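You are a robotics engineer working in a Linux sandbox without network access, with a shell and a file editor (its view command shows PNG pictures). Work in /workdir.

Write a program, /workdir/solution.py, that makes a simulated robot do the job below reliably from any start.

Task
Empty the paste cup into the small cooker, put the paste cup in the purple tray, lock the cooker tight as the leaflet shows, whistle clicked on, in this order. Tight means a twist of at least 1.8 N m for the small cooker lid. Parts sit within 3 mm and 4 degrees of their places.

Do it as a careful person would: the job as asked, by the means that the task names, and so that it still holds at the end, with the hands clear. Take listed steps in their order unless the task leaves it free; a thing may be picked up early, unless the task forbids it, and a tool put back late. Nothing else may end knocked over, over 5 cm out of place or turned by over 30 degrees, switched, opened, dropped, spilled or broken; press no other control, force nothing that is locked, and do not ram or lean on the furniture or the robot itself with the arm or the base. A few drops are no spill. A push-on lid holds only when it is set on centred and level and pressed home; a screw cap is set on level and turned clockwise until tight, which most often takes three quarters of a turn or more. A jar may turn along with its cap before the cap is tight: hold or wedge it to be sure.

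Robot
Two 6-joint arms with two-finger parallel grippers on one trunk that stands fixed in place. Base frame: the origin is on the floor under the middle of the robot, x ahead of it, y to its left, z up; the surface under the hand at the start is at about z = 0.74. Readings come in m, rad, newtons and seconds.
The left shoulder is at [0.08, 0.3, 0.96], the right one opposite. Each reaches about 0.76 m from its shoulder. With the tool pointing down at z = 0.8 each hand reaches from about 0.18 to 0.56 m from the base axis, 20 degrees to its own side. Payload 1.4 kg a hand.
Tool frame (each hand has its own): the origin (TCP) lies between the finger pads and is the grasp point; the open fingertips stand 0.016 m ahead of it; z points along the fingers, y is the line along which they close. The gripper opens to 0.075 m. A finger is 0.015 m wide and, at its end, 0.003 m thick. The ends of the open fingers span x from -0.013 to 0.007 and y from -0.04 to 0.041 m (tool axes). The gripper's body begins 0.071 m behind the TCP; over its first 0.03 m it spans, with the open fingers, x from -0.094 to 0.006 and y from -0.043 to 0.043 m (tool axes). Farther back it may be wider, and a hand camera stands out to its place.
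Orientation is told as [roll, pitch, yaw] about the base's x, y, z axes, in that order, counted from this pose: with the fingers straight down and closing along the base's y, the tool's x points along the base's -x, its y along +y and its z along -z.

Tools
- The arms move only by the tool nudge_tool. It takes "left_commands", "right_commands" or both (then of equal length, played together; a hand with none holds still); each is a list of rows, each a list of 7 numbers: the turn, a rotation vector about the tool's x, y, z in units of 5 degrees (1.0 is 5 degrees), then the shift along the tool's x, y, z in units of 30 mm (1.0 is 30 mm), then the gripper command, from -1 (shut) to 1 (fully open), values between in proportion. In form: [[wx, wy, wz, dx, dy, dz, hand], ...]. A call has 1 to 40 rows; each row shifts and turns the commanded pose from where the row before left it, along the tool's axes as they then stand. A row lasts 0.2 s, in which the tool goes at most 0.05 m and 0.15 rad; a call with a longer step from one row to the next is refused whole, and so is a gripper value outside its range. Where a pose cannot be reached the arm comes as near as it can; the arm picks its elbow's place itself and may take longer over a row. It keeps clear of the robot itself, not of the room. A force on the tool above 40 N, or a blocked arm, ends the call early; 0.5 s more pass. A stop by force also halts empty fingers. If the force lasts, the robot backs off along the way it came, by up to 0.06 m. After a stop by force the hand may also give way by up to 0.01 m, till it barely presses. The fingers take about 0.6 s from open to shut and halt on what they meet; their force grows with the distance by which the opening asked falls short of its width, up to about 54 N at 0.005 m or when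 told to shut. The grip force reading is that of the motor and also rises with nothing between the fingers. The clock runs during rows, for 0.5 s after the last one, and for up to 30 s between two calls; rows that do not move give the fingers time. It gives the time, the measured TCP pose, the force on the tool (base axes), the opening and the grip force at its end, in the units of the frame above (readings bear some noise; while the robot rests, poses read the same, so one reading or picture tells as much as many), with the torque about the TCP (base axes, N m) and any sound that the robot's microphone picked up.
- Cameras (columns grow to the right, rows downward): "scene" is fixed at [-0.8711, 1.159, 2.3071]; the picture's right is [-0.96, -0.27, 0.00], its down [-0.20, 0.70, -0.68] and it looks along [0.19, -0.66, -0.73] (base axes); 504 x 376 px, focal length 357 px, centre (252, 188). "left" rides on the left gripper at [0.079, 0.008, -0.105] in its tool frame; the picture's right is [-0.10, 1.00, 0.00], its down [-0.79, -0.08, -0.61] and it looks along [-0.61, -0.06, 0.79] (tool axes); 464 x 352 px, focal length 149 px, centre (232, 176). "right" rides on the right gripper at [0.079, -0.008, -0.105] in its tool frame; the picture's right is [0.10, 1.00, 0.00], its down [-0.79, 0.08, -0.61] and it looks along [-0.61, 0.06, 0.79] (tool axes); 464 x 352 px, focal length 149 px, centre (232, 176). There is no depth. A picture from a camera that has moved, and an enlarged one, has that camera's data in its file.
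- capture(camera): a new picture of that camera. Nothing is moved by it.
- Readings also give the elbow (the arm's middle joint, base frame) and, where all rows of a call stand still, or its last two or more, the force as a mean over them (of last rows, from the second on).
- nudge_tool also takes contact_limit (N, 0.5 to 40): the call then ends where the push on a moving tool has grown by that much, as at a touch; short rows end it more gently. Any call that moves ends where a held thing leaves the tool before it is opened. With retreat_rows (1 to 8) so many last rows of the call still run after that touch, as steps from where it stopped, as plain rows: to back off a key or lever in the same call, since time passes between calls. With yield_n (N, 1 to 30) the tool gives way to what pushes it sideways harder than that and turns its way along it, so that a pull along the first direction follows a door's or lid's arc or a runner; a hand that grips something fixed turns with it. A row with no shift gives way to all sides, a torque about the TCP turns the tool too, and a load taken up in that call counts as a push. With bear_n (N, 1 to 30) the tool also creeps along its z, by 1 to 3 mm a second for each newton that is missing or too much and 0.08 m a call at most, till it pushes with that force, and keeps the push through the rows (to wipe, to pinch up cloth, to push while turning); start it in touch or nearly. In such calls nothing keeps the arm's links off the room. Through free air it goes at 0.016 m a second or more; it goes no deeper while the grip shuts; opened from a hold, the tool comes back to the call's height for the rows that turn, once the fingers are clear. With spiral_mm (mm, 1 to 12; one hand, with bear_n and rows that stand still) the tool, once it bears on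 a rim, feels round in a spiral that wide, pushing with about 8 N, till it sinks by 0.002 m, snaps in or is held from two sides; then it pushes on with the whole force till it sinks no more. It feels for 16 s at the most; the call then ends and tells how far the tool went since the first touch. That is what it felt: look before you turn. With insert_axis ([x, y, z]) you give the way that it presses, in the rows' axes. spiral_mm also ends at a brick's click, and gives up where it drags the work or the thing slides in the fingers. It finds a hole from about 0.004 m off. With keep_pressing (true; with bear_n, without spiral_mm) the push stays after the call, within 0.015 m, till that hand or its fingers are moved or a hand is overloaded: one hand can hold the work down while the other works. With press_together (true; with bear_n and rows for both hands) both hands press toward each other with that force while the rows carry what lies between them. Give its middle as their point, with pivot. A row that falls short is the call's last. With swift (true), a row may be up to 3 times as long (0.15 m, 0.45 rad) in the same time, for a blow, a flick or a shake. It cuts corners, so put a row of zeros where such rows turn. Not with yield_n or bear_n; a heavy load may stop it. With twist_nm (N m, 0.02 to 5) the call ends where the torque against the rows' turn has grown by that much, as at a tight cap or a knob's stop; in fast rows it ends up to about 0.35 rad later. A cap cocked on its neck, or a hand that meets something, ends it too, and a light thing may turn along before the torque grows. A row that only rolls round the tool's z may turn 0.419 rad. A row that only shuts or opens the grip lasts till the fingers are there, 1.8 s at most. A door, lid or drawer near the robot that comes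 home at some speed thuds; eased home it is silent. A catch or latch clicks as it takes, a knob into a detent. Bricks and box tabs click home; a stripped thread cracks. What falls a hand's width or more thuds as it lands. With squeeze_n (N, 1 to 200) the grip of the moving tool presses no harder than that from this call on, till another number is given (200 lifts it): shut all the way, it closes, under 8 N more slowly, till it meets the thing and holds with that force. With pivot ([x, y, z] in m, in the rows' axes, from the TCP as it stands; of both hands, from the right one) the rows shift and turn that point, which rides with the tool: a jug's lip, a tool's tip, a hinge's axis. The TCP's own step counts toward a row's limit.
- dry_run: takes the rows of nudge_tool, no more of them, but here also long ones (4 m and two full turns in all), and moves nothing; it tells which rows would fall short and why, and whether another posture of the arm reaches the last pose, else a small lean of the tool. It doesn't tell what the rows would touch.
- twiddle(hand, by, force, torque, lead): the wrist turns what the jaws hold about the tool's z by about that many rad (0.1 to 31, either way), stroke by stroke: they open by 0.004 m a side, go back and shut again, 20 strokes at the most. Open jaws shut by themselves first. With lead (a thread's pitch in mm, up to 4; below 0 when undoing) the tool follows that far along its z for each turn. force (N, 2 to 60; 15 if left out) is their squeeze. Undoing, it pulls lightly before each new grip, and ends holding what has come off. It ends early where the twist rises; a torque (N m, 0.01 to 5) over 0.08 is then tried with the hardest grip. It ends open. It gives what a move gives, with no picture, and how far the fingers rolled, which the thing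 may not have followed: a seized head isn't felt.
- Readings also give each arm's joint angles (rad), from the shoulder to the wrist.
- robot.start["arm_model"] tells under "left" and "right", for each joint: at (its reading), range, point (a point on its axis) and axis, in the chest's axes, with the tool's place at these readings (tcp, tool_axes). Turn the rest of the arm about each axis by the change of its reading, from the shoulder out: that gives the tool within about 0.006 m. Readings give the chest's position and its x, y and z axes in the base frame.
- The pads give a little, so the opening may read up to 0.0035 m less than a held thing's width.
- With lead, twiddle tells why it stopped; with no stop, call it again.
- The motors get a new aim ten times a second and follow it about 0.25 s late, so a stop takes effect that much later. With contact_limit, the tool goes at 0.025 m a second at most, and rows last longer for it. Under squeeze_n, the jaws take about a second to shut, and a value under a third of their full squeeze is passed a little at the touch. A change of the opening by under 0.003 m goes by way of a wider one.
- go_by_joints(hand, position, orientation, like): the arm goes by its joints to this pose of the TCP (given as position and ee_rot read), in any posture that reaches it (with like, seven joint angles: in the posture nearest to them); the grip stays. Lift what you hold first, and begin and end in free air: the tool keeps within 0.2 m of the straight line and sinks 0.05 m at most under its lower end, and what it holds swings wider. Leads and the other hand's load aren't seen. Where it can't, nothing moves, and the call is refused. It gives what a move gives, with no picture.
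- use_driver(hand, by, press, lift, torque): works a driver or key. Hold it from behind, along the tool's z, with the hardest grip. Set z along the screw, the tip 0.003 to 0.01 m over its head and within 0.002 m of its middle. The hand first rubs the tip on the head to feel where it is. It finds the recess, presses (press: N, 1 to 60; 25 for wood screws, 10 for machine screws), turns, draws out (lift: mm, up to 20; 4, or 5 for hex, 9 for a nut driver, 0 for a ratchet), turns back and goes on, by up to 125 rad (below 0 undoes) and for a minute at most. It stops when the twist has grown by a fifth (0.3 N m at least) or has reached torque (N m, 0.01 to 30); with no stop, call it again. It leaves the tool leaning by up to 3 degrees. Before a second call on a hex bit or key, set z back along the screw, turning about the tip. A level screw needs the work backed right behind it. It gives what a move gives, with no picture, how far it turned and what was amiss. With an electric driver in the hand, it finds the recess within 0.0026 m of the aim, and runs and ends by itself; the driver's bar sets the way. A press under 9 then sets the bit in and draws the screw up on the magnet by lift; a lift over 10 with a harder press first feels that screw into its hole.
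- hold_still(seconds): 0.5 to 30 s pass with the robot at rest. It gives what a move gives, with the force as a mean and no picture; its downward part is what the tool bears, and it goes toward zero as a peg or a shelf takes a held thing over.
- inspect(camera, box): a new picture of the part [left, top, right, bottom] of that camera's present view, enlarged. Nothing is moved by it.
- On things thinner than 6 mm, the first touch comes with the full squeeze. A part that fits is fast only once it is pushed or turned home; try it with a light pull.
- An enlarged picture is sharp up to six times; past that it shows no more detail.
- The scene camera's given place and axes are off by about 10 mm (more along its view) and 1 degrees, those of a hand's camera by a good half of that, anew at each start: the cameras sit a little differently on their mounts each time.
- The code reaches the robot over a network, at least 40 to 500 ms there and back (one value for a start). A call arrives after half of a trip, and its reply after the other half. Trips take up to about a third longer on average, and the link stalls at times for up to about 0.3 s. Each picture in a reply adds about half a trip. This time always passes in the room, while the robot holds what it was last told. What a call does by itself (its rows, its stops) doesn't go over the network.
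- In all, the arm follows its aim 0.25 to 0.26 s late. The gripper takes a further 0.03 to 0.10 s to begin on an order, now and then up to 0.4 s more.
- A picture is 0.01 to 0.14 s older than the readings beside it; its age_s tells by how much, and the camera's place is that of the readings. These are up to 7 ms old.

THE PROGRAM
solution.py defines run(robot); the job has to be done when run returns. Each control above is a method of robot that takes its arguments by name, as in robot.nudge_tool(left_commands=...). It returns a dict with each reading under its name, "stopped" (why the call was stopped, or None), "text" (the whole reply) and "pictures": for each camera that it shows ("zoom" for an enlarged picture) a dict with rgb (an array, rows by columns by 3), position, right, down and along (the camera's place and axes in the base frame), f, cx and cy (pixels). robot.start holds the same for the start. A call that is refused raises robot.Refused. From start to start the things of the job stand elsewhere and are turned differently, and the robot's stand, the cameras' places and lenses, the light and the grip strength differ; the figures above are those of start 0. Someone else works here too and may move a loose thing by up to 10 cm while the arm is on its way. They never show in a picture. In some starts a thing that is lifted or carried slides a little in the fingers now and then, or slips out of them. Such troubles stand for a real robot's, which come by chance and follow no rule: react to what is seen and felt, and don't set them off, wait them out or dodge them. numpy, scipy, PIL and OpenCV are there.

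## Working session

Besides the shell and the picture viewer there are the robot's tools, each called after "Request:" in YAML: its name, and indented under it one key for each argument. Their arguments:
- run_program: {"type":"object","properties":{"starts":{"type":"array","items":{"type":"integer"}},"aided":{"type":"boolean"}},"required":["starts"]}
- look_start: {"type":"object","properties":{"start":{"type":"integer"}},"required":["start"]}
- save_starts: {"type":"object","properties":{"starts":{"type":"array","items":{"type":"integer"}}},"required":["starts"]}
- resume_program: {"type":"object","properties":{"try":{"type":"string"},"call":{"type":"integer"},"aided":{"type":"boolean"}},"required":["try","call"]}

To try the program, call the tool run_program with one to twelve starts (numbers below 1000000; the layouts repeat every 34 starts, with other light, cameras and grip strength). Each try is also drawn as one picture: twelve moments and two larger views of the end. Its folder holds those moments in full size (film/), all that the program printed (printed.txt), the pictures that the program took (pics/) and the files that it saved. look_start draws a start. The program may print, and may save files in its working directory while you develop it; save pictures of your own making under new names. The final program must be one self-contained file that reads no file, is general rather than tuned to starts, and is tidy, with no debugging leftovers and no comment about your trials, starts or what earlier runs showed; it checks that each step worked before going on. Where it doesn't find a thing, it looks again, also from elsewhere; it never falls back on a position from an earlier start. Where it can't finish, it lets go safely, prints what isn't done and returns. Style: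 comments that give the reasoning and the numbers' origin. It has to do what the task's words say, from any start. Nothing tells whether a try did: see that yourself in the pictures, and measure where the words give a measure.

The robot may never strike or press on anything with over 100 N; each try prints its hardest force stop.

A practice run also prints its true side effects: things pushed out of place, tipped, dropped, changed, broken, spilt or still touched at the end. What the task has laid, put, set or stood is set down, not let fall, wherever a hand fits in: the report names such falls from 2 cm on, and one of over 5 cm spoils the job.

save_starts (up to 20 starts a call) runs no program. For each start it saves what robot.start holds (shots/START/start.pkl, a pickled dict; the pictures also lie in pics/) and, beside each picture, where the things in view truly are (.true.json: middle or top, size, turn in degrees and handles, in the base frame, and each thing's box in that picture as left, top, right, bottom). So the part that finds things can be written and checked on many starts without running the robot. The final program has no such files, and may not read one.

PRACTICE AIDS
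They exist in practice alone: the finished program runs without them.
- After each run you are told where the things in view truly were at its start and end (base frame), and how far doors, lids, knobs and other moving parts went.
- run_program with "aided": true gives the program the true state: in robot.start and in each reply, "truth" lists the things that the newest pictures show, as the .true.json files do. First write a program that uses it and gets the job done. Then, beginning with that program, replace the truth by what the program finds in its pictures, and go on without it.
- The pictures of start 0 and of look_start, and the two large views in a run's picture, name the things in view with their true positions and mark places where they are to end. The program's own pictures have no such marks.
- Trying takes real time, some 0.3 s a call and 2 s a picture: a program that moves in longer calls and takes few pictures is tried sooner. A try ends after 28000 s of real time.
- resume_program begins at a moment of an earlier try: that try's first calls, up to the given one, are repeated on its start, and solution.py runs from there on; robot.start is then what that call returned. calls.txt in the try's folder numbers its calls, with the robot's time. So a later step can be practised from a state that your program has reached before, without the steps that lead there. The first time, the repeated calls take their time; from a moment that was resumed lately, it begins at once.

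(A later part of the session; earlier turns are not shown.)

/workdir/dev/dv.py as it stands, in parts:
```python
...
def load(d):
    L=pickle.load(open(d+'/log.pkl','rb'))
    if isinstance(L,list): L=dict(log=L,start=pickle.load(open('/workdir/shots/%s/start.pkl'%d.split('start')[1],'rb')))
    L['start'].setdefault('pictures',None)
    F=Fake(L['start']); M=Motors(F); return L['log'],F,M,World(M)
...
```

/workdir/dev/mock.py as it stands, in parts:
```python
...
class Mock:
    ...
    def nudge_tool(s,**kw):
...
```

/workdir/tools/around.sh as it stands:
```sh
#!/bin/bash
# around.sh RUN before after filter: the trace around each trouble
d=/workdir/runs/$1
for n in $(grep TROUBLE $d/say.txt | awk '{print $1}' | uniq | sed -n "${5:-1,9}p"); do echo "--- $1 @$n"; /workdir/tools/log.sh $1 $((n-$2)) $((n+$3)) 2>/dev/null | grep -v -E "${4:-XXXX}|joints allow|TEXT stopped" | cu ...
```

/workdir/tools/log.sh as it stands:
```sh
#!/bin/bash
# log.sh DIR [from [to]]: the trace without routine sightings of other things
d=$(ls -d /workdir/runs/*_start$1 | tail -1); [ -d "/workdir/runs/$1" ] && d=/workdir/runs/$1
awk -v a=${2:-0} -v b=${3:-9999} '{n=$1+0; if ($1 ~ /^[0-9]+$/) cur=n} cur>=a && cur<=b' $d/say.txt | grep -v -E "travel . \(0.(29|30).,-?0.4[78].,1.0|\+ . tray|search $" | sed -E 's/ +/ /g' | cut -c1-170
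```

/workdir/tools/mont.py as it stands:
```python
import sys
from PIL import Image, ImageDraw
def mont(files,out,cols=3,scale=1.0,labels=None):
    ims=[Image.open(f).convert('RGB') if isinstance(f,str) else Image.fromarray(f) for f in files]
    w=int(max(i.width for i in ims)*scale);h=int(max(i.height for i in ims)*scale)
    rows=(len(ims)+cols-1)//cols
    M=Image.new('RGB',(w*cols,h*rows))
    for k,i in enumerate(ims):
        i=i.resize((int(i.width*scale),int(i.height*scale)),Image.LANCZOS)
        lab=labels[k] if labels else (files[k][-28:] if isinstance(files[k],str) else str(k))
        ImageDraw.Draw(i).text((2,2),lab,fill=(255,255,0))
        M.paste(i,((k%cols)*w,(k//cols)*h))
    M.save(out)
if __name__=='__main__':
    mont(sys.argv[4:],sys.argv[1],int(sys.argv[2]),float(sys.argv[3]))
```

```bash
cd /workdir/runs/038_start15; python3 ../../tools/mont.py ../../tmp/m.png 2 0.8 v116.jpg v120.jpg v130.jpg v146.jpg; python3 - <<'P'
import pickle
L=pickle.load(open('log.pkl','rb'))
for n,r in L['moves']:
    if 113<=n<=121: print(n,r['right_position'],r['right_ee_rot'],r['right_width'],r['right_contact_force'],r['right_wrist_torque'],[l for l in r['text'].splitlines() if 'heard' in l or 'stop' in l])
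for e in L['log']:
    if e['n'] in(112,116,120,128): print(e['n'],e['truth']['small cooker lid'],e['truth']['small cooker'])
P
```

```text
113 [0.4565, -0.039, 0.9003] [0.058, -0.359, 0.047] 0.0387 [0.2, -0.1, -3.1] [-0.01, 0.12, 0.01] []
114 [0.4554, -0.0382, 0.9002] [0.063, -0.356, 0.049] 0.0387 [0.7, -0.5, -3.1] [-0.03, 0.06, 0.01] []
115 [0.4546, -0.0385, 0.8996] [0.061, -0.352, 0.049] 0.0387 [0.6, 0.3, -4.0] [-0.02, 0.05, 0.04] []
117 [0.4541, -0.042, 0.8825] [0.04, -0.323, 0.053] 0.0387 [-2.8, -0.3, -2.0] [0.01, 0.07, -0.04] []
118 [0.4534, -0.0415, 0.8788] [0.037, -0.316, 0.054] 0.0387 [-2.4, -2.2, -0.7] [0.07, -0.28, 0.03] []
119 [0.4529, -0.0414, 0.8797] [0.037, -0.316, 0.054] 0.0455 [0.4, -0.2, -0.9] [0.03, -0.01, 0.0] []
121 [0.4532, -0.0417, 0.88] [0.037, -0.318, 0.054] 0.0 [1.2, 0.8, -1.2] [0.0, -0.01, -0.02] []
112 {'name': 'small cooker lid', 'centre': [0.503, -0.038, 0.94], 'size': [0.304, 0.179, 0.05], 'yaw': -173.0, 'tilt': 1, 'foot_top_z': [0.913, 0.968]} {'name': 'small cooker', 'centre': [0.509, -0.008, 0.794], 'size': [0.32, 0.169, 0.108], 'yaw': 150.0, 'tilt': 0, 'foot_top_z': [0.74, 0.848]}
116 {'name': 'small cooker lid', 'centre': [0.496, -0.04, 0.89], 'size': [0.304, 0.179, 0.05], 'yaw': -174.0, 'tilt': 1, 'foot_top_z': [0.863, 0.917]} {'name': 'small cooker', 'centre': [0.509, -0.008, 0.794], 'size': [0.32, 0.169, 0.108], 'yaw': 150.0, 'tilt': 0, 'foot_top_z': [0.74, 0.848]}
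120 {'name': 'small cooker lid', 'centre': [0.441, -0.105, 0.806], 'size': [0.304, 0.179, 0.05], 'yaw': 163.0, 'tilt': 49, 'foot_top_z': [0.683, 0.929]} {'name': 'small cooker', 'centre': [0.509, -0.008, 0.794], 'size': [0.32, 0.169, 0.108], 'yaw': 150.0, 'tilt': 0, 'foot_top_z': [0.74, 0.848]}
128 {'name': 'small cooker lid', 'centre': [0.441, -0.105, 0.806], 'size': [0.304, 0.179, 0.05], 'yaw': 163.0, 'tilt': 49, 'foot_top_z': [0.683, 0.929]} {'name': 'small cooker', 'centre': [0.509, -0.008, 0.794], 'size': [0.32, 0.169, 0.108], 'yaw': 150.0, 'tilt': 0, 'foot_top_z': [0.74, 0.848]}
```

View /workdir/tmp/m.png

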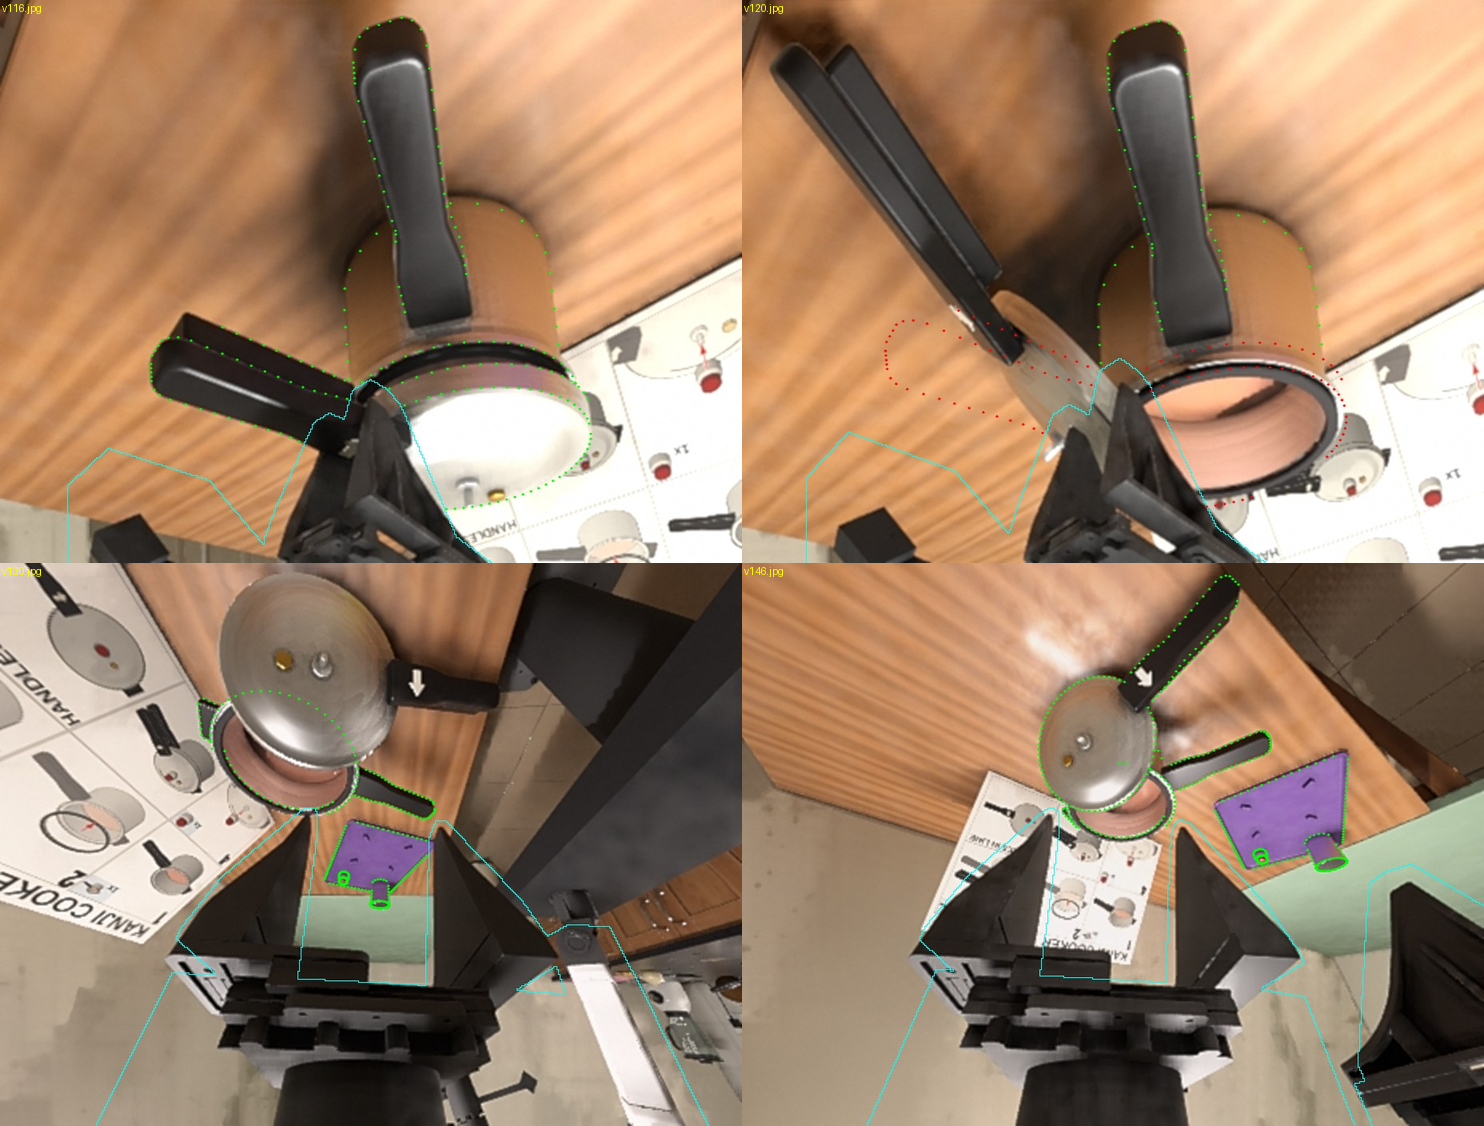

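```bash
cd /workdir; cat > solution.py <<'P'
import numpy as np
def run(robot):
    def look(w):
        r=robot.inspect(camera='left',box=[150,40,330,177])
        t={o['name']:o for o in r['truth']}; l=t.get('small cooker lid'); print(w,l,t.get('small cooker',{}).get('centre'),t.get('gasket'))
    look('start')
    for w in (0.0,0.036,0.040,0.042,0.046):
        if w:
            r=robot.nudge_tool(right_commands=[[0,0,0,0,0,0,2*w/.075-1]]*2); print(r['right_width'],r['right_position'],r['right_contact_force'],r['right_wrist_torque'],r['right_grip_force'],r['stopped'])
            look(w)
P
python3 - <<'P'
import pickle,glob,numpy as np,re
from scipy.spatial.transform import Rotation as Ro
out=[]
for d in sorted(glob.glob('/workdir/runs/0[23]*')):
    try: L=pickle.load(open(d+'/log.pkl','rb'))
    except Exception: continue
    for n,r in L.get('moves',[]):
        for h in('left','right'):
            if abs(r[h+'_width']-.0386)<.001 and r[h+'_position'][2]>.9 and r[h+'_grip_force']>10:
                e=[e for e in L['log'] if abs(e['n']-n)<=1 and 'small cooker lid' in e['fresh']]
                if not e: continue
                a=np.radians(e[0]['truth']['small cooker lid']['yaw']); T=np.array(r[h+'_wrist_torque']); 
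                out.append((T@[np.sin(a),-np.cos(a),0],r[h+'_contact_force'][2]))
out=np.array(out); print(len(out),out.mean(0),out.std(0),np.median(out,0))
P
```

```text
136 [ 0.19358929 -7.01764706] [0.15757863 5.65377129] [ 0.12019565 -3.95      ]
```

Request:
resume_program:
  try: "038_start15"
  call: 118
  aided: true

```text
start 15: the program ran to its end; ended at 341 s after 9 calls; force stops 0; side effects: spilled 62 ml or g; something was spilt; picture: runs/039_start15/film.png
truly, at the start (base frame, m): paste cup middle [0.446, -0.179, 0.776], turned -81.0 degrees; small cooker middle [0.509, -0.007, 0.794], turned 150.0 degrees; kanji tray top [0.485, 0.351, 0.744], turned 157.0 degrees; gasket middle [0.463, 0.3, 0.757], turned 157.0 degrees; small cooker lid middle [0.448, -0.407, 0.765], turned -91.0 degrees; purple tray middle [0.485, 0.351, 0.747], turned 157.0 degrees
truly, at the end (base frame, m): paste cup middle [0.182, 0.218, 0.026], turned -62.0 degrees; small cooker middle [0.509, -0.007, 0.794], turned 150.0 degrees; kanji tray top [0.518, 0.344, 0.744], turned 156.0 degrees; gasket middle [0.495, 0.294, 0.757], turned 156.0 degrees; small cooker lid middle [0.501, -0.043, 0.873], turned -174.0 degrees; red-topped whistle middle [0.562, 0.372, 0.759], turned -17.0 degrees; leaflet middle [0.787, -0.035, 0.873], turned -90.0 degrees; purple tray middle [0.518, 0.344, 0.747], turned 156.0 degrees
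start {'name': 'small cooker lid', 'centre': [0.5, -0.043, 0.874], 'size': [0.304, 0.179, 0.05], 'yaw': -174.0, 'tilt': 1, 'foot_top_z': [0.846, 0.902]} [0.509, -0.007, 0.794] {'name': 'gasket', 'centre': [0.495, 0.294, 0.757], 'size': [0.161, 0.161, 0.006], 'yaw': 156.0, 'tilt': 0, 'foot_top_z': [0.754, 0.76]}
0.0386 [0.4535, -0.0435, 0.888] [-3.6, -1.7, 3.1] [0.25, -0.08, 0.04] 19.3 None
0.036 {'name': 'small cooker lid', 'centre': [0.5, -0.043, 0.874], 'size': [0.304, 0.179, 0.05], 'yaw': -174.0, 'tilt': 1, 'foot_top_z': [0.845, 0.903]} [0.509, -0.007, 0.794] {'name': 'gasket', 'centre': [0.495, 0.294, 0.757], 'size': [0.161, 0.161, 0.006], 'yaw': 156.0, 'tilt': 0, 'foot_top_z': [0.754, 0.76]}
0.0404 [0.4521, -0.0438, 0.8798] [-0.5, -0.2, -0.1] [0.06, -0.02, -0.02] 0.0 None
0.04 {'name': 'small cooker lid', 'centre': [0.501, -0.043, 0.873], 'size': [0.304, 0.179, 0.05], 'yaw': -174.0, 'tilt': 0, 'foot_top_z': [0.848, 0.898]} [0.509, -0.007, 0.794] {'name': 'gasket', 'centre': [0.495, 0.294, 0.757], 'size': [0.161, 0.161, 0.006], 'yaw': 156.0, 'tilt': 0, 'foot_top_z': [0.754, 0.76]}
0.0425 [0.4508, -0.0451, 0.879] [-0.6, -0.3, 0.6] [0.03, 0.03, -0.02] 0.1 None
0.042 {'name': 'small cooker lid', 'centre': [0.501, -0.043, 0.873], 'size': [0.304, 0.179, 0.05], 'yaw': -174.0, 'tilt': 0, 'foot_top_z': [0.848, 0.898]} [0.509, -0.007, 0.794] {'name': 'gasket', 'centre': [0.495, 0.294, 0.757], 'size': [0.161, 0.161, 0.006], 'yaw': 156.0, 'tilt': 0, 'foot_top_z': [0.754, 0.76]}
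0.0464 [0.4508, -0.0452, 0.8788] [-0.8, -0.2, -0.4] [0.01, -0.02, 0.0] 0.1 None
0.046 {'name': 'small cooker lid', 'centre': [0.501, -0.043, 0.873], 'size': [0.304, 0.179, 0.05], 'yaw': -174.0, 'tilt': 0, 'foot_top_z': [0.848, 0.898]} [0.509, -0.007, 0.794] {'name': 'gasket', 'centre': [0.495, 0.294, 0.757], 'size': [0.161, 0.161, 0.006], 'yaw': 156.0, 'tilt': 0, 'foot_top_z': [0.754, 0.76]}
```

```bash
cd /workdir; for s in 10 11 13 16 18; do echo "== $s"; n=$(grep -m1 " lower lid goal:pot" runs/038_start$s/say.txt | awk '{print $1}'); tools/log.sh 038_start$s $n $((n+22)) 2>/dev/null | grep -E "sink|lean|jaws|SEATED|[+S] . lid" | sed -n '2,9p' | cut -c1-130; ls runs/038_start$s/state*; done 2>&1 | tr '\n' '~' | sed 's/~runs\/038_start[0-9]*\/state/ /g' | tr '~' '\n'
```

```text
== 10
 96 226.2 + l lid s0.7 at(0.5082,-0.0348,0.8644)y-174.9 l14.8 tilt14 mid(0.5,4.3,1.6) 0.80/0.31 0.89/0.85 !13
 99 232.3 + l lid s0.7 at(0.5129,-0.0325,0.8606)y-172.6 l2.0 err(1.0,1.8,0.6)y-0.6 0.87/0.42 0.98/0.93 !2
104 237.0 + l lid s0.7 at(0.5087,-0.0336,0.8573)y-172.4 l2.7 err(0.8,2.7,1.3)y-0.4 0.90/0.43 0.98/0.93 !1
106 238.8 + l lid s0.7 at(0.5092,-0.0305,0.8579)y-172.1 l2.5 err(1.3,1.8,0.9)y-0.1 0.97/0.43 0.98/0.93 !0
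107 241.8 sink 20.1 lid rel(-0.3,0.3,99.1) l4.1 y37.5 F(-1.7,-1.2,-2.1) lead(0.0,1.4,0.1,0.2,-0.0,-0.0) 
108 243.4 lean -0.0 lid rel(-1.5,-1.6,92.5) l4.8 y37.3 F(-0.3,-1.3,-1.5) 
109 244.8 jaws r 46 -> 46.3 lid rel(-2.2,-2.1,92.0) l5.1 y37.5
110 244.8 + l lid s0.7 at(0.5084,-0.0331,0.8363)y-172.1 l0.8 err(1.5,2.2,-1.7)y-0.1 0.94/0.45 1.00/0.93 !4 000.pkl 005.pkl 025.pkl 039.pkl 065.pkl 116.pkl 142.pkl
== 11
 81 189.2 + l lid s0.7 at(0.4274,0.0761,0.8988)y-137.3 l1.7 err(1.9,1.2,2.8)y0.7 0.93/0.67 0.97/0.57 !3
 85 194.6 + l lid s0.7 at(0.4260,0.0724,0.8601)y-138.3 l1.7 err(2.5,1.6,4.1)y-0.3 0.92/0.66 0.96/0.79 !6
 89 198.5 + l lid s0.7 at(0.4276,0.0726,0.8605)y-138.3 l1.4 err(1.4,2.6,4.5)y0.7 0.88/0.65 0.96/0.78 !0
 90 201.6 sink 23.4 lid rel(0.3,0.3,103.6) l3.2 y36.2 F(-1.9,-1.6,-1.5) lead(0.0,2.0,-0.1,0.4,-0.2,0.1) 
 91 203.2 lean -0.0 lid rel(-1.0,-1.1,95.4) l4.2 y36.3 F(-1.4,-2.8,-0.8) 
 92 204.6 jaws r 46 -> 45.7 lid rel(-1.8,-2.2,95.0) l4.4 y36.2
 93 204.6 + l lid s0.6 at(0.4263,0.0729,0.8409)y-137.7 l0.3 err(2.9,3.1,2.9)y0.3 0.82/0.66 0.96/1.03 !3
 93 204.6 SEATED True lid (-0.2,-2.5) up 3.0 tilt 0.2 yaw 36.6 000.pkl 007.pkl 028.pkl 042.pkl 068.pkl 099.pkl 124.pkl
== 13
156 415.6 + l lid s0.7 at(0.5575,-0.1365,0.8793)y-177.5 l7.6 tilt7 mid(3.0,1.8,0.3) 0.73/0.28 0.96/0.89 !4
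159 422.7 + l lid s0.7 at(0.5567,-0.1354,0.8598)y-177.3 l2.0 err(3.3,0.3,3.8)y-0.3 0.74/0.30 0.98/0.94 !1
160 426.9 sink 21.4 lid rel(-1.0,0.5,100.8) l3.4 y36.6 F(-0.3,0.3,-2.6) lead(0.0,1.8,-0.2,0.4,-0.2,0.1) 
161 429.0 lean -0.0 lid rel(-2.0,0.3,97.5) l3.8 y36.7 F(-0.9,-1.0,-0.6) 
162 430.8 jaws r 46 -> 46.5 lid rel(-2.0,0.2,97.6) l3.8 y36.6
163 430.8 + l lid s0.7 at(0.5561,-0.1370,0.8392)y-177.2 l0.1 err(3.7,0.7,1.2)y-0.2 0.95/0.38 0.96/0.92 !5
163 430.8 SEATED True lid (-0.9,-0.6) up 0.5 tilt 0.1 yaw 36.6
164 434.3 jaws r 0 -> 37.9 lid rel(0.9,0.2,98.3) l0.2 y36.7 000.pkl 021.pkl 032.pkl 044.pkl 058.pkl 099.pkl 125.pkl 169.pkl 196.pkl
== 16
138 336.2 + l lid s0.6 at(0.5539,-0.1206,0.8853)y-150.7 l5.7 tilt6 mid(3.1,2.0,0.4) 0.61/0.25 0.96/0.55 !10
141 342.3 + l lid s0.7 at(0.5567,-0.1211,0.8569)y-149.2 l2.1 err(2.7,-1.2,2.9)y-1.2 0.70/0.33 0.98/0.88 !1
145 347.1 + l lid s0.7 at(0.5578,-0.1196,0.8585)y-148.9 l1.6 err(3.4,-1.6,2.5)y-1.9 0.69/0.34 1.00/0.87 !0
146 350.6 sink 20.7 lid rel(-0.0,-0.6,100.9) l3.2 y36.3 F(-2.2,0.4,-2.9) lead(0.0,1.8,-0.2,0.5,0.0,-0.0) 
147 352.4 lean -0.0 lid rel(-1.2,-1.1,94.1) l3.9 y36.2 F(-0.9,-1.3,-1.2) 
148 354.1 jaws r 46 -> 45.3 lid rel(-3.1,-1.6,93.2) l4.3 y36.3
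149 354.1 + l lid s0.7 at(0.5565,-0.1201,0.8384)y-149.1 l0.5 err(3.5,0.7,0.4)y-1.1 0.77/0.36 0.94/0.92 !2
149 354.1 SEATED True lid (-1.0,0.5) up 0.7 tilt 0.5 yaw 36.0 000.pkl 009.pkl 030.pkl 046.pkl 060.pkl 103.pkl 127.pkl 155.pkl 180.pkl 229.pkl
== 18
 77 195.4 + l lid s0.7 at(0.5565,-0.0809,0.8783)y-173.8 l8.1 tilt8 mid(0.6,1.5,-0.1) 0.83/0.29 1.00/0.90 !4
 80 201.5 + l lid s0.7 at(0.5595,-0.0835,0.8597)y-173.2 l2.1 err(0.6,-0.2,2.7)y-1.2 0.83/0.34 1.00/0.93 !1
 81 204.9 sink 22.3 lid rel(-1.8,-0.8,101.0) l4.1 y36.7 F(-0.7,-1.2,-2.8) lead(0.0,1.7,0.1,-0.0,-0.0,-0.1) 
 82 206.6 lean -0.0 lid rel(-0.8,-0.2,99.2) l4.0 y36.8 F(-3.2,-0.3,-0.1) 
 83 208.1 jaws r 46 -> 46.1 lid rel(-0.8,-0.2,99.2) l4.0 y36.8
 84 208.1 + l lid s0.7 at(0.5592,-0.0842,0.8386)y-173.2 l0.3 err(2.2,1.2,0.6)y-0.2 0.98/0.37 0.98/0.92 !7
 84 208.1 SEATED True lid (-0.2,-0.3) up 0.8 tilt 0.3 yaw 36.7
 85 210.8 jaws r 0 -> 38.3 lid rel(0.4,0.6,98.8) l0.3 y36.8 000.pkl 005.pkl 025.pkl 041.pkl 065.pkl 090.pkl 116.pkl
```

```bash
cd /workdir; tools/around.sh 038_start13 9 3 "\+ . (cup|whistle|lid|tray)" ; tools/around.sh 038_start16 9 2 "\+ . (cup|whistle|lid|tray)" 2p
```

```text
--- 038_start13 @29
 20 50.6 travel l (0.499,0.150,0.988) t31 miss(0.0,0.2,-0.1,0.4,-0.0,-0.1)
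 21 50.6 + l pot s0.4 at(0.5596,-0.1344,0.7409)y149.8 l0.0 err(3.9,-0.4,0.9)y-0.2 0.86/0.53 !1
 21 50.6 + l gasket s0.5 at(0.4920,0.2649,0.7547) l0.4 err(4.0,-0.1,0.7) 0.97/0.61 !2
 21 50.6 empty_cup
 21 50.6 pick left cup 
 23 62.5 travel l (0.438,-0.265,0.899) t55 miss(-0.1,-0.7,0.7,-0.1,-0.2,0.2)
 25 66.7 straight l to(0.440,-0.265,0.842) miss(0.9,-0.4,4.5) rot(-0.1,-0.2,-0.3)
 27 70.4 straight l to(0.440,-0.265,0.787) miss(1.6,-0.3,1.9) rot(-0.0,-0.1,0.2)
 27 70.4 settled (0.5,0.4,0.5)
 28 72.2 jaws l 0 -> 53.6
 TEXT stops so far: 1
 29 75.7 TROUBLE stopped in row 10 (left hand): the arm was blocked; the commanded pose is now the measured one
 29 75.7 recover 
 30 89.6 travel l (0.479,0.520,0.854) t54 miss(0.1,0.6,-0.1,0.2,0.2,-0.3)
 31 92.2 travel r (0.332,-0.304,1.077) t19 miss(-0.6,0.8,-0.1,-0.1,-0.4,-0.1)
 32 92.2 + r pot s0.9 at(0.5597,-0.1345,0.7409)y150.1 l0.0 err(4.0,-0.5,0.9)y0.1 0.88/0.49 0.94/0.98 !1
 32 92.2 + r gasket s1.0 at(0.4909,0.2649,0.7546) l0.4 err(2.9,-0.1,0.6) 0.95/0.61 !3
 32 92.2 empty_cup
--- 038_start13 @94
 85 242.5 adjust(0.00,0.00,0.00,-0.58,0.00,0.00) gasket rel(-0.6,0.1,117.3) l1.7
 86 243.9 adjust(0.00,0.00,0.00,-0.40,0.19,0.00) gasket rel(3.0,-1.6,119.8) l1.8
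 87 245.4 adjust(0.00,0.00,0.00,0.63,-0.00,0.00) gasket rel(2.1,-1.2,119.0) l1.7
 87 245.4 settled (1.1,-0.9,-0.1)
 88 245.4 + r pot s0.7 at(0.5595,-0.1345,0.7408)y150.1 l0.4 err(3.7,-0.5,0.8)y0.1 0.89/0.77 1.00/1.11 !1
 88 245.4 + r gasket s0.9 at(0.5615,-0.1355,0.8612) l2.1 err(3.5,1.5,5.2) 0.94/0.82 !4
 89 245.4 + l pot s0.3 at(0.5596,-0.1346,0.7408)y150.1 l0.4 err(3.8,-0.6,0.8)y0.1 0.83/0.29 !1
 89 245.4 + l gasket s0.7 at(0.5617,-0.1354,0.8607) l1.8 err(3.7,1.6,4.7) 0.84/0.99 !2
 90 250.8 sink 15.8 gasket rel(0.4,0.8,107.1) l1.5 F(-3.8,2.1,0.2) lead(-0.0,2.0,-0.3,0.2,-0.0,-0.1) 
 90 250.8 SEATED True gasket (-0.4,-0.3) up -0.4 tilt 1.3 yaw -120.3
 90 250.8 release gasket pot
 91 252.7 jaws l 13 -> 12.5
 92 255.5 straight l to(0.593,-0.066,0.941) miss(0.3,-1.8,5.8) rot(0.5,-1.0,0.1)
 93 255.5 + r gasket s1.0 at(0.5583,-0.1353,0.8472) l0.0 err(2.3,0.7,2.2) 0.91/0.83 !2
 93 255.5 + r pot s0.6 at(0.5597,-0.1346,0.7408)y150.0 l0.4 err(3.9,0.4,0.8)y0.0 0.81/0.77 1.00/1.13 !1
 94 255.5 + l gasket s0.6 at(0.5608,-0.1378,0.8461) l0.7 err(4.8,-1.8,1.1) 0.96/0.82 !6
 94 255.5 MISS l pot s0.1 at(0.5596,-0.1346,0.7408)y150.0 l0.4 err(3.8,0.4,0.8)y0.0 
 94 255.5 SEATED False gasket (-3.1,2.7) up 0.3 tilt 0.4 yaw -120.3
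 94 255.5 TROUBLE the gasket does not lie in its seat
 94 255.5 recover 
 96 265.5 jaws l 75 -> 75.0sed: -e expression #1, char 3: extra characters after command
```

```bash
cd /workdir; ls; wc -l src/*.py; ls runs | tail -12; cat tools/build.sh
```

```text
dev
old
pics
runs
shots
solution.py
src
start0
tmp
tools
    24 src/00_head.py
    89 src/10_geometry.py
   254 src/20_arm.py
   320 src/30_things.py
   447 src/40_vision.py
   357 src/50_plan.py
   348 src/60_hands.py
   279 src/70_job.py
  2118 total
035_start10
036_start11
037_start12
038_start10
038_start11
038_start13
038_start15
038_start16
038_start17
038_start18
038_start19
039_start15
#!/bin/bash
# build.sh [harness]: joins src/ into lib.py; solution.py is that, plus a dev harness if one is named
cd /workdir; python3 - "$@" <<'P'
import glob,sys
t="\n\n\n".join(open(f).read().strip("\n") for f in sorted(glob.glob("src/*.py")))+"\n"
open("dev/lib.py","w").write(t)
if sys.argv[1:]==["final"]: t="".join(l for l in t.splitlines(True) if "#DEV" not in l)
if len(sys.argv)>1:
    open("solution.py","w").write(t+("" if sys.argv[1]=="final" else "".join("\n\n"+open(f).read() for f in sys.argv[1:])))
P
```

```bash
cd /workdir; cat src/00_head.py src/10_geometry.py src/20_arm.py
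```

```text
"""Load and lock a small pressure cooker with two arms and their hand cameras."""
import contextlib
import itertools

import cv2
import numpy as np
from scipy.linalg import null_space
from scipy.spatial.distance import cdist
from scipy.spatial.transform import Rotation

TABLE = 0.74  # height of the table top, from the robot's description
DEG = np.pi / 180


class Trouble(Exception):
    """A step did not go as planned. The work goes on with a fresh look, from the step `redo` if one is named."""

    def __init__(self, what, redo=None):
        super().__init__(what)
        self.redo = redo


class NoWay(Trouble):
    """An arm has found no free way, or was halted short of the robot itself."""
# ------------------------------------------------------------------ geometry
# Poses are 4 x 4 matrices; all helpers also take stacks of them.

def turn(axis, angle):
    """A rotation about the x (0), y (1) or z (2) axis."""
    angle = np.asarray(angle, float)
    pose = np.tile(np.eye(4), angle.shape + (1, 1))
    i, j = (axis + 1) % 3, (axis + 2) % 3
    pose[..., i, i] = pose[..., j, j] = np.cos(angle)
    pose[..., j, i] = np.sin(angle)
    pose[..., i, j] = -np.sin(angle)
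    return pose


def vectors(*parts):
    return np.stack(np.broadcast_arrays(*parts), -1).astype(float)


def shift(x=0.0, y=0.0, z=0.0):
    offset = vectors(x, y, z)
    pose = np.tile(np.eye(4), offset.shape[:-1] + (1, 1))
    pose[..., :3, 3] = offset
    return pose


def upright(x, y, z, yaw=0.0):
    return shift(x, y, z) @ turn(2, yaw)


def small_move(step):
    """The pose for a rotation vector and a shift, given as six numbers."""
    step = np.asarray(step, float)
    pose = shift(*np.moveaxis(step[..., 3:], -1, 0))
    pose[..., :3, :3] = Rotation.from_rotvec(step[..., :3]).as_matrix()
    return pose


def invert(pose):
    return np.linalg.inv(pose)


def difference(a, b):
    """Rotation vector and shift that lead from a to b, in a's axes."""
    step = invert(a) @ b
    return np.concatenate([Rotation.from_matrix(step[..., :3, :3]).as_rotvec(), step[..., :3, 3]], -1)


def place(pose, points):
    """Points given in the pose's frame, in its parent's frame."""
    return points @ np.swapaxes(pose[..., :3, :3], -1, -2) + pose[..., None, :3, 3]


def origin(pose):
    return pose[..., :3, 3]


def heading(pose):
    return np.arctan2(pose[..., 1, 0], pose[..., 0, 0])


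def attitude(pose):
    """A pose without its shift."""
    return shift(*-origin(pose)) @ pose


def lean(pose):
    return np.arccos(np.clip(pose[..., 2, 2], -1, 1))


def length(vector):
    return np.linalg.norm(vector, axis=-1)


def unit(vector):
    return vector / (length(vector)[..., None] + 1e-12)


def screws(axes, points):
    """Columns (spin, velocity at the base origin) for unit turns about lines."""
    return np.hstack([axes, np.cross(points, axes)]).T


UP = np.array([0.0, 0.0, 1.0])
DOWN = turn(1, np.pi)  # the tool's axes with the fingers straight down


def hand(x, y, z, yaw, tilt):
    """A tool pose whose fingers point `tilt` off straight down, toward `yaw`."""
    return upright(x, y, z, yaw) @ turn(1, -np.asarray(tilt)) @ DOWN
# ---------------------------------------------------------------------- arms

JOINTS = [0, 1, 3, 4, 5, 6]  # of the seven reported joints, the third is fixed
OPEN = 0.075
# How far a joint rests behind its command after a move (friction over stiffness, and play), and its stiffness
# in N m per rad. Both come from the joints' step responses; the lag is refined while the arm works.
LAG = np.array([0.6, 1.15, 0.9, 0.9, 0.75, 0.6]) * DEG
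STIFFNESS = np.array([80.0, 80.0, 80.0, 10.0, 10.0, 10.0])
PLAY = np.array([0.19, 0.07, 0.04, 0.04, 0.15, 0.0]) * DEG  # by this a link trails its motor, as the cameras measure
SCATTER = 0.7 * DEG  # sticking and slipping never changes the lag by more than this
SHOULDER = np.eye(6)[1]  # a positive turn of it lowers the hand


class Arm:
    """Kinematics and command state of one arm.

    Joint angles are base, shoulder, elbow, wrist pitch, wrist yaw and roll. They are always the true
    ones: the motors' readings less their play, plus `offset`. The cameras calibrate that offset, the pose
    of the arm's `foot`, and the `mount` of its camera.
    """

    def __init__(self, start, name):
        self.name = name
        self.side = 1 if name == "left" else -1
        model, chest = start["arm_model"][name], np.array(start["chest position"])
        point, axis = np.array(model["point"])[JOINTS] + chest, np.array(model["axis"])[JOINTS]
        tool = shift(*(chest + model["tcp"]))
        tool[:3, :3] = Rotation.from_matrix(np.transpose(model["tool_axes"])).as_matrix()
        wrist = point[5] + axis[5] * ((point[4] - point[5]) @ axis[5])  # where the last two axes cross
        self.base = np.r_[point[0, :2], point[1, 2]]
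        self.foot = shift(*self.base)
        self.links = length(np.diff([self.base, *point[1:4], wrist], axis=0))
        self.wrist_to_tool = (origin(tool) - wrist) @ tool[:3, :3]
        self.offset, self.play = np.zeros(6), np.zeros(6)
        # The model's readings and ranges, carried over to the angles used here.
        self.q = self.solve(tool)
        self.sign = np.sign((self.screws()[:3].T * axis).sum(1))
        self.zero = self.q - self.sign * np.array(model["at"])[JOINTS]
        self.limits = np.sort(self.zero + self.sign * np.array(model["range"])[JOINTS].T, axis=0)
        self.limits[0, 2] = 15 * DEG  # a straighter elbow has no reach left to correct with
        self.reading = self.sensed(start)
        self.read(start)
        self.command = self.q.copy()
        self.opening = OPEN
        self.lag, self.bias = LAG.copy(), np.zeros(6)  # the bias is the lead that the arm's own weight takes
        self.force, self.point = np.zeros(3), np.zeros(3)  # what the tool is to exert, and where on it (tool axes)
        self.travel = np.zeros(6)  # of each joint, since the last picture
        self.snags = []  # postures in which the robot's guard has halted it before the body
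        # The camera's nominal mount, from the robot's description.
        along = np.array([-0.610, -0.060 * self.side, 0.790])
        right = np.array([-0.060 * self.side, 0.610, 0.0])
        self.mount = shift(0.0792, 0.0079 * self.side, -0.1048)
        self.mount[:3, :3] = np.transpose([v / length(v) for v in (right, np.cross(along, right), along)])

    def sensed(self, reply):
        """The motors' angles, from the reported tool pose, which has finer digits than the joint readings."""
        pose = shift(*reply[self.name + "_position"] - self.base)
        pose[:3, :3] = Rotation.from_euler("xyz", reply[self.name + "_ee_rot"]).as_matrix()
        return self.solve(self.foot @ pose @ DOWN)

    def read(self, reply):
        before, self.reading = self.reading, self.sensed(reply)
        self.play = np.clip(self.play + self.reading - before, -PLAY, PLAY)
        self.q = self.reading - self.play + self.offset
        self.width = reply[self.name + "_width"]
        self.wrench = np.r_[reply[self.name + "_wrist_torque"],
                            reply.get(self.name + "_mean force", reply[self.name + "_contact_force"])]

    def chain(self, q):
        """The tool pose, and the places of base, shoulder, elbow, wrist pitch joint and wrist centre."""
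        base, shoulder, elbow, pitch, yaw, roll = np.moveaxis(q, -1, 0)
        slope = vectors(0, shoulder, shoulder + elbow, shoulder + elbow + pitch + np.pi / 2)
        out, drop = (np.cumsum(np.insert(self.links * f(slope), 0, 0, axis=-1), -1) for f in (np.cos, np.sin))
        points = vectors(out * np.cos(base)[..., None], out * np.sin(base)[..., None], -drop)
        tool = turn(2, base) @ turn(1, shoulder + elbow + pitch) @ turn(0, yaw) @ DOWN @ turn(2, roll)
        tool[..., :3, 3] = points[..., 4, :] + tool[..., :3, :3] @ self.wrist_to_tool
        return self.foot @ tool, place(self.foot, points)

    def tool(self, q=None):
        return self.chain(self.q if q is None else q)[0]

    def camera(self):
        return self.tool() @ self.mount

    def solve(self, tool):
        """Joint angles for tool poses, elbow up. A pose out of reach gives a straight elbow."""
        tool = invert(self.foot) @ tool
        x, y, z = np.moveaxis(origin(tool) - tool[..., :3, :3] @ self.wrist_to_tool, -1, 0)
        base = np.arctan2(y, x)
        seen = turn(2, -base) @ tool
        slope, yaw = np.arctan2(-seen[..., 0, 2], -seen[..., 2, 2]), np.arcsin(np.clip(seen[..., 1, 2], -1, 1))
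        roll = heading(DOWN @ turn(0, -yaw) @ turn(1, -slope) @ seen)
        first, upper, fore, last = self.links
        out, drop = np.hypot(x, y) - first + last * np.sin(slope), -z - last * np.cos(slope)
        elbow = np.arccos(np.clip((out**2 + drop**2 - upper**2 - fore**2) / (2 * upper * fore), -1, 1))
        shoulder = np.arctan2(drop, out) - np.arctan2(fore * np.sin(elbow), upper + fore * np.cos(elbow))
        return vectors(base, shoulder, elbow, slope - shoulder - elbow, yaw, roll)

    def slack(self, q):
        """The angle by which a posture stays inside the joint ranges; negative if it does not."""
        q = q - self.offset
        return np.minimum(q - self.limits[0], self.limits[1] - q).min(-1)

    def screws(self, q=None):
        q = self.q if q is None else q
        tool, points = self.chain(q)
        link = self.foot @ turn(2, q[0]) @ turn(1, q[1:4].sum())
        axes = np.array([self.foot[:3, 2], link[:3, 1], link[:3, 1], link[:3, 1], link[:3, 0], tool[:3, 2]])
        return screws(axes, points[[0, 1, 2, 3, 4, 4]])

    def jacobian(self, q, point):
        """The velocity of a point on the tool (tool axes) for each joint."""
        twist, at = self.screws(q), place(self.tool(q), np.array([point]))[0]
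        return twist[3:] + np.cross(twist[:3].T, at).T

    def deflection(self, q, force, point):
        """How far the command must lead the joints for a point on the tool to exert a force."""
        return force @ self.jacobian(q, point) / STIFFNESS

    def sag(self, q):
        return self.deflection(q, self.force, self.point)

    def lead(self):
        """How far the command leads each joint, beyond what its weight and the tool's force take."""
        return self.command - (self.q - self.offset) - self.sag(self.q) - self.bias

    def aim(self, q, lead=0.0):
        """The command for a posture. With no lead, friction holds the joints equally well both ways."""
        return np.clip(q - self.offset + self.sag(q) + self.bias + lead, *self.limits)

    def commands(self, path):
        """Commands that make the soft, sticky joints follow a path, and how each joint is driven at its end.

        A joint only moves once its command leads it by the friction lag, so the lead swings over to that
        lag as soon as the path asks for about 0.15 degrees in a new direction.
        """
        last, lead, commands, driven = self.q, self.lead(), [], np.zeros(6)
        for q in path:
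            change, last = q - last, q
            lead = lead + 14 * change
            driven = np.where(abs(change) < 1e-9, driven, np.sign(lead) * (abs(lead) >= self.lag))
            lead = np.clip(lead, -self.lag, self.lag)
            commands.append(self.aim(q, lead))
        return np.array(commands), driven

    def learn(self, driven):
        """After a move through free air, each driven joint shows its lag. What is no mere scatter counts in full."""
        surprise = (self.lead() - driven * self.lag) * abs(driven)
        scatter = np.clip(surprise, -SCATTER, SCATTER)
        self.bias = self.bias + surprise - 0.7 * scatter
        self.lag = np.clip(self.lag + 0.1 * scatter * driven, 0.6 * LAG, 1.6 * LAG)


def paced(arm, path, pace):
    """Resample a joint path into rows that start and end gently; pace 1 is about 0.2 m a second."""
    tools = arm.tool(path)
    steps = difference(tools[:-1], tools[1:])
    cost = np.max([length(steps[:, :3]) / 0.13, length(steps[:, 3:]) / 0.04,
                   abs(np.diff(path, axis=0)).max(1) / 0.16], axis=0) + 1e-9
    way = np.r_[0, np.cumsum(cost)]
    count = int(way[-1] / pace) + 3
    speed = np.minimum(np.minimum(np.arange(count) + 1, count - np.arange(count)), 3)
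    marks = np.cumsum(speed) / speed.sum() * way[-1]
    return np.transpose([np.interp(marks, way, joint) for joint in path.T])


class Motors:
    """Sends joint commands to the robot as rows and keeps the arms' readings up to date."""

    def __init__(self, robot):
        self.robot = robot
        self.arms = [Arm(robot.start, name) for name in ("left", "right")]
        self.heard = ""

    def take(self, reply):
        for arm in self.arms:
            before = arm.q
            arm.read(reply)
            arm.travel += abs(arm.q - before)
        self.heard += " ".join(line for line in reply["text"].splitlines() if "heard" in line)

    def send(self, commands, rest=1):
        """Play {arm: joint commands} together, then rest for some rows."""
        count = max(map(len, commands.values())) + rest
        poses = {}
        for arm, goals in commands.items():
            goals = np.vstack([arm.command, *goals])
            poses[arm] = arm.tool(goals[np.minimum(np.arange(count + 1), len(goals) - 1)])
            arm.command = goals[-1]
        steps = {arm: difference(pose[:-1], pose[1:]) for arm, pose in poses.items()}
        # A row may turn 0.15 rad and go 0.05 m; longer ones are cut into equal parts.
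        parts = np.max([np.maximum(length(s[:, :3]) / 0.145, length(s[:, 3:]) / 0.048) for s in steps.values()], 0)
        rows = {arm: [] for arm in steps}
        for arm, (index, n) in itertools.product(steps, enumerate(parts.astype(int) + 1)):
            spin, way = steps[arm][index, :3] / n, steps[arm][index, 3:] / n
            for part in range(n):
                along = Rotation.from_rotvec(-spin * part).apply(way)
                rows[arm].append(np.r_[spin / (5 * DEG), along / 0.03, 2 * arm.opening / OPEN - 1].tolist())
        for first in range(0, len(rows[arm]), 40):
            reply = self.robot.nudge_tool(**{a.name + "_commands": r[first:first + 40] for a, r in rows.items()})
            self.take(reply)
            self.check(reply, commands)

    def check(self, reply, arms):
        """An arm that would meet the robot falls short without a stop. Either way its command is taken back."""
        notes = {line.split()[0]: line for line in reply["text"].splitlines() if "would meet" in line}
        for arm in arms:
            if reply["stopped"] or arm.name in notes:
                arm.command = arm.reading.copy()
            if "body" in notes.get(arm.name, ""):
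                arm.snags.append(arm.q)
        if reply["stopped"]:
            raise Trouble(reply["stopped"])
        if notes:
            raise NoWay("an arm came too close to the robot")

    def follow(self, paths, pace=1.0, touch=False):
        """Move along {arm: joint path}. With `touch` the arm may end in contact, which teaches nothing."""
        plans = {arm: arm.commands(paced(arm, np.vstack([arm.q, path]), pace)) for arm, path in paths.items()}
        self.send({arm: plan[0] for arm, plan in plans.items()})
        if not touch:
            for arm, (_, driven) in plans.items():
                arm.learn(driven)

    def adjust(self, arm, change):
        """Move joints by tiny angles: each must first take up its friction lag in that direction."""
        way, lead = np.sign(change), arm.lead()
        lead = np.where(way == 0, lead, way * np.maximum(0.9 * arm.lag, way * lead))
        self.send({arm: [arm.aim(arm.q + change, lead)]})
        arm.learn(way)

    def sink(self, arm, point, depth):
        """Lower a point of the tool at 2 cm a second with the shoulder alone.

        Whatever friction does, the point then stays on one known arc. Each millimetre that it is
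        stopped short presses with about 0.4 N.
        """
        angles = np.linspace(0, -depth / arm.jacobian(arm.q, point)[2, 1], int(abs(depth) / 0.004) + 2)
        self.send({arm: [arm.aim(arm.q + angle * SHOULDER, arm.lag * SHOULDER) for angle in angles]})

    def exert(self, arm, force, point):
        """Change the force that a point of the tool exerts, in a few even steps."""
        before = arm.sag(arm.q)
        arm.force, arm.point = force, point
        goal = np.clip(arm.command + arm.sag(arm.q) - before, *arm.limits)
        self.send({arm: np.linspace(arm.command, goal, 5)[1:]})

    def jaws(self, arm, opening):
        """Set the opening while the arm rests without pushing."""
        arm.opening = opening
        try:
            self.send({arm: [arm.aim(arm.q)]}, rest=3)
        except Trouble:  # the jolt of letting go of something fixed can halt the fingers
            self.send({arm: [arm.aim(arm.q)]}, rest=3)
```

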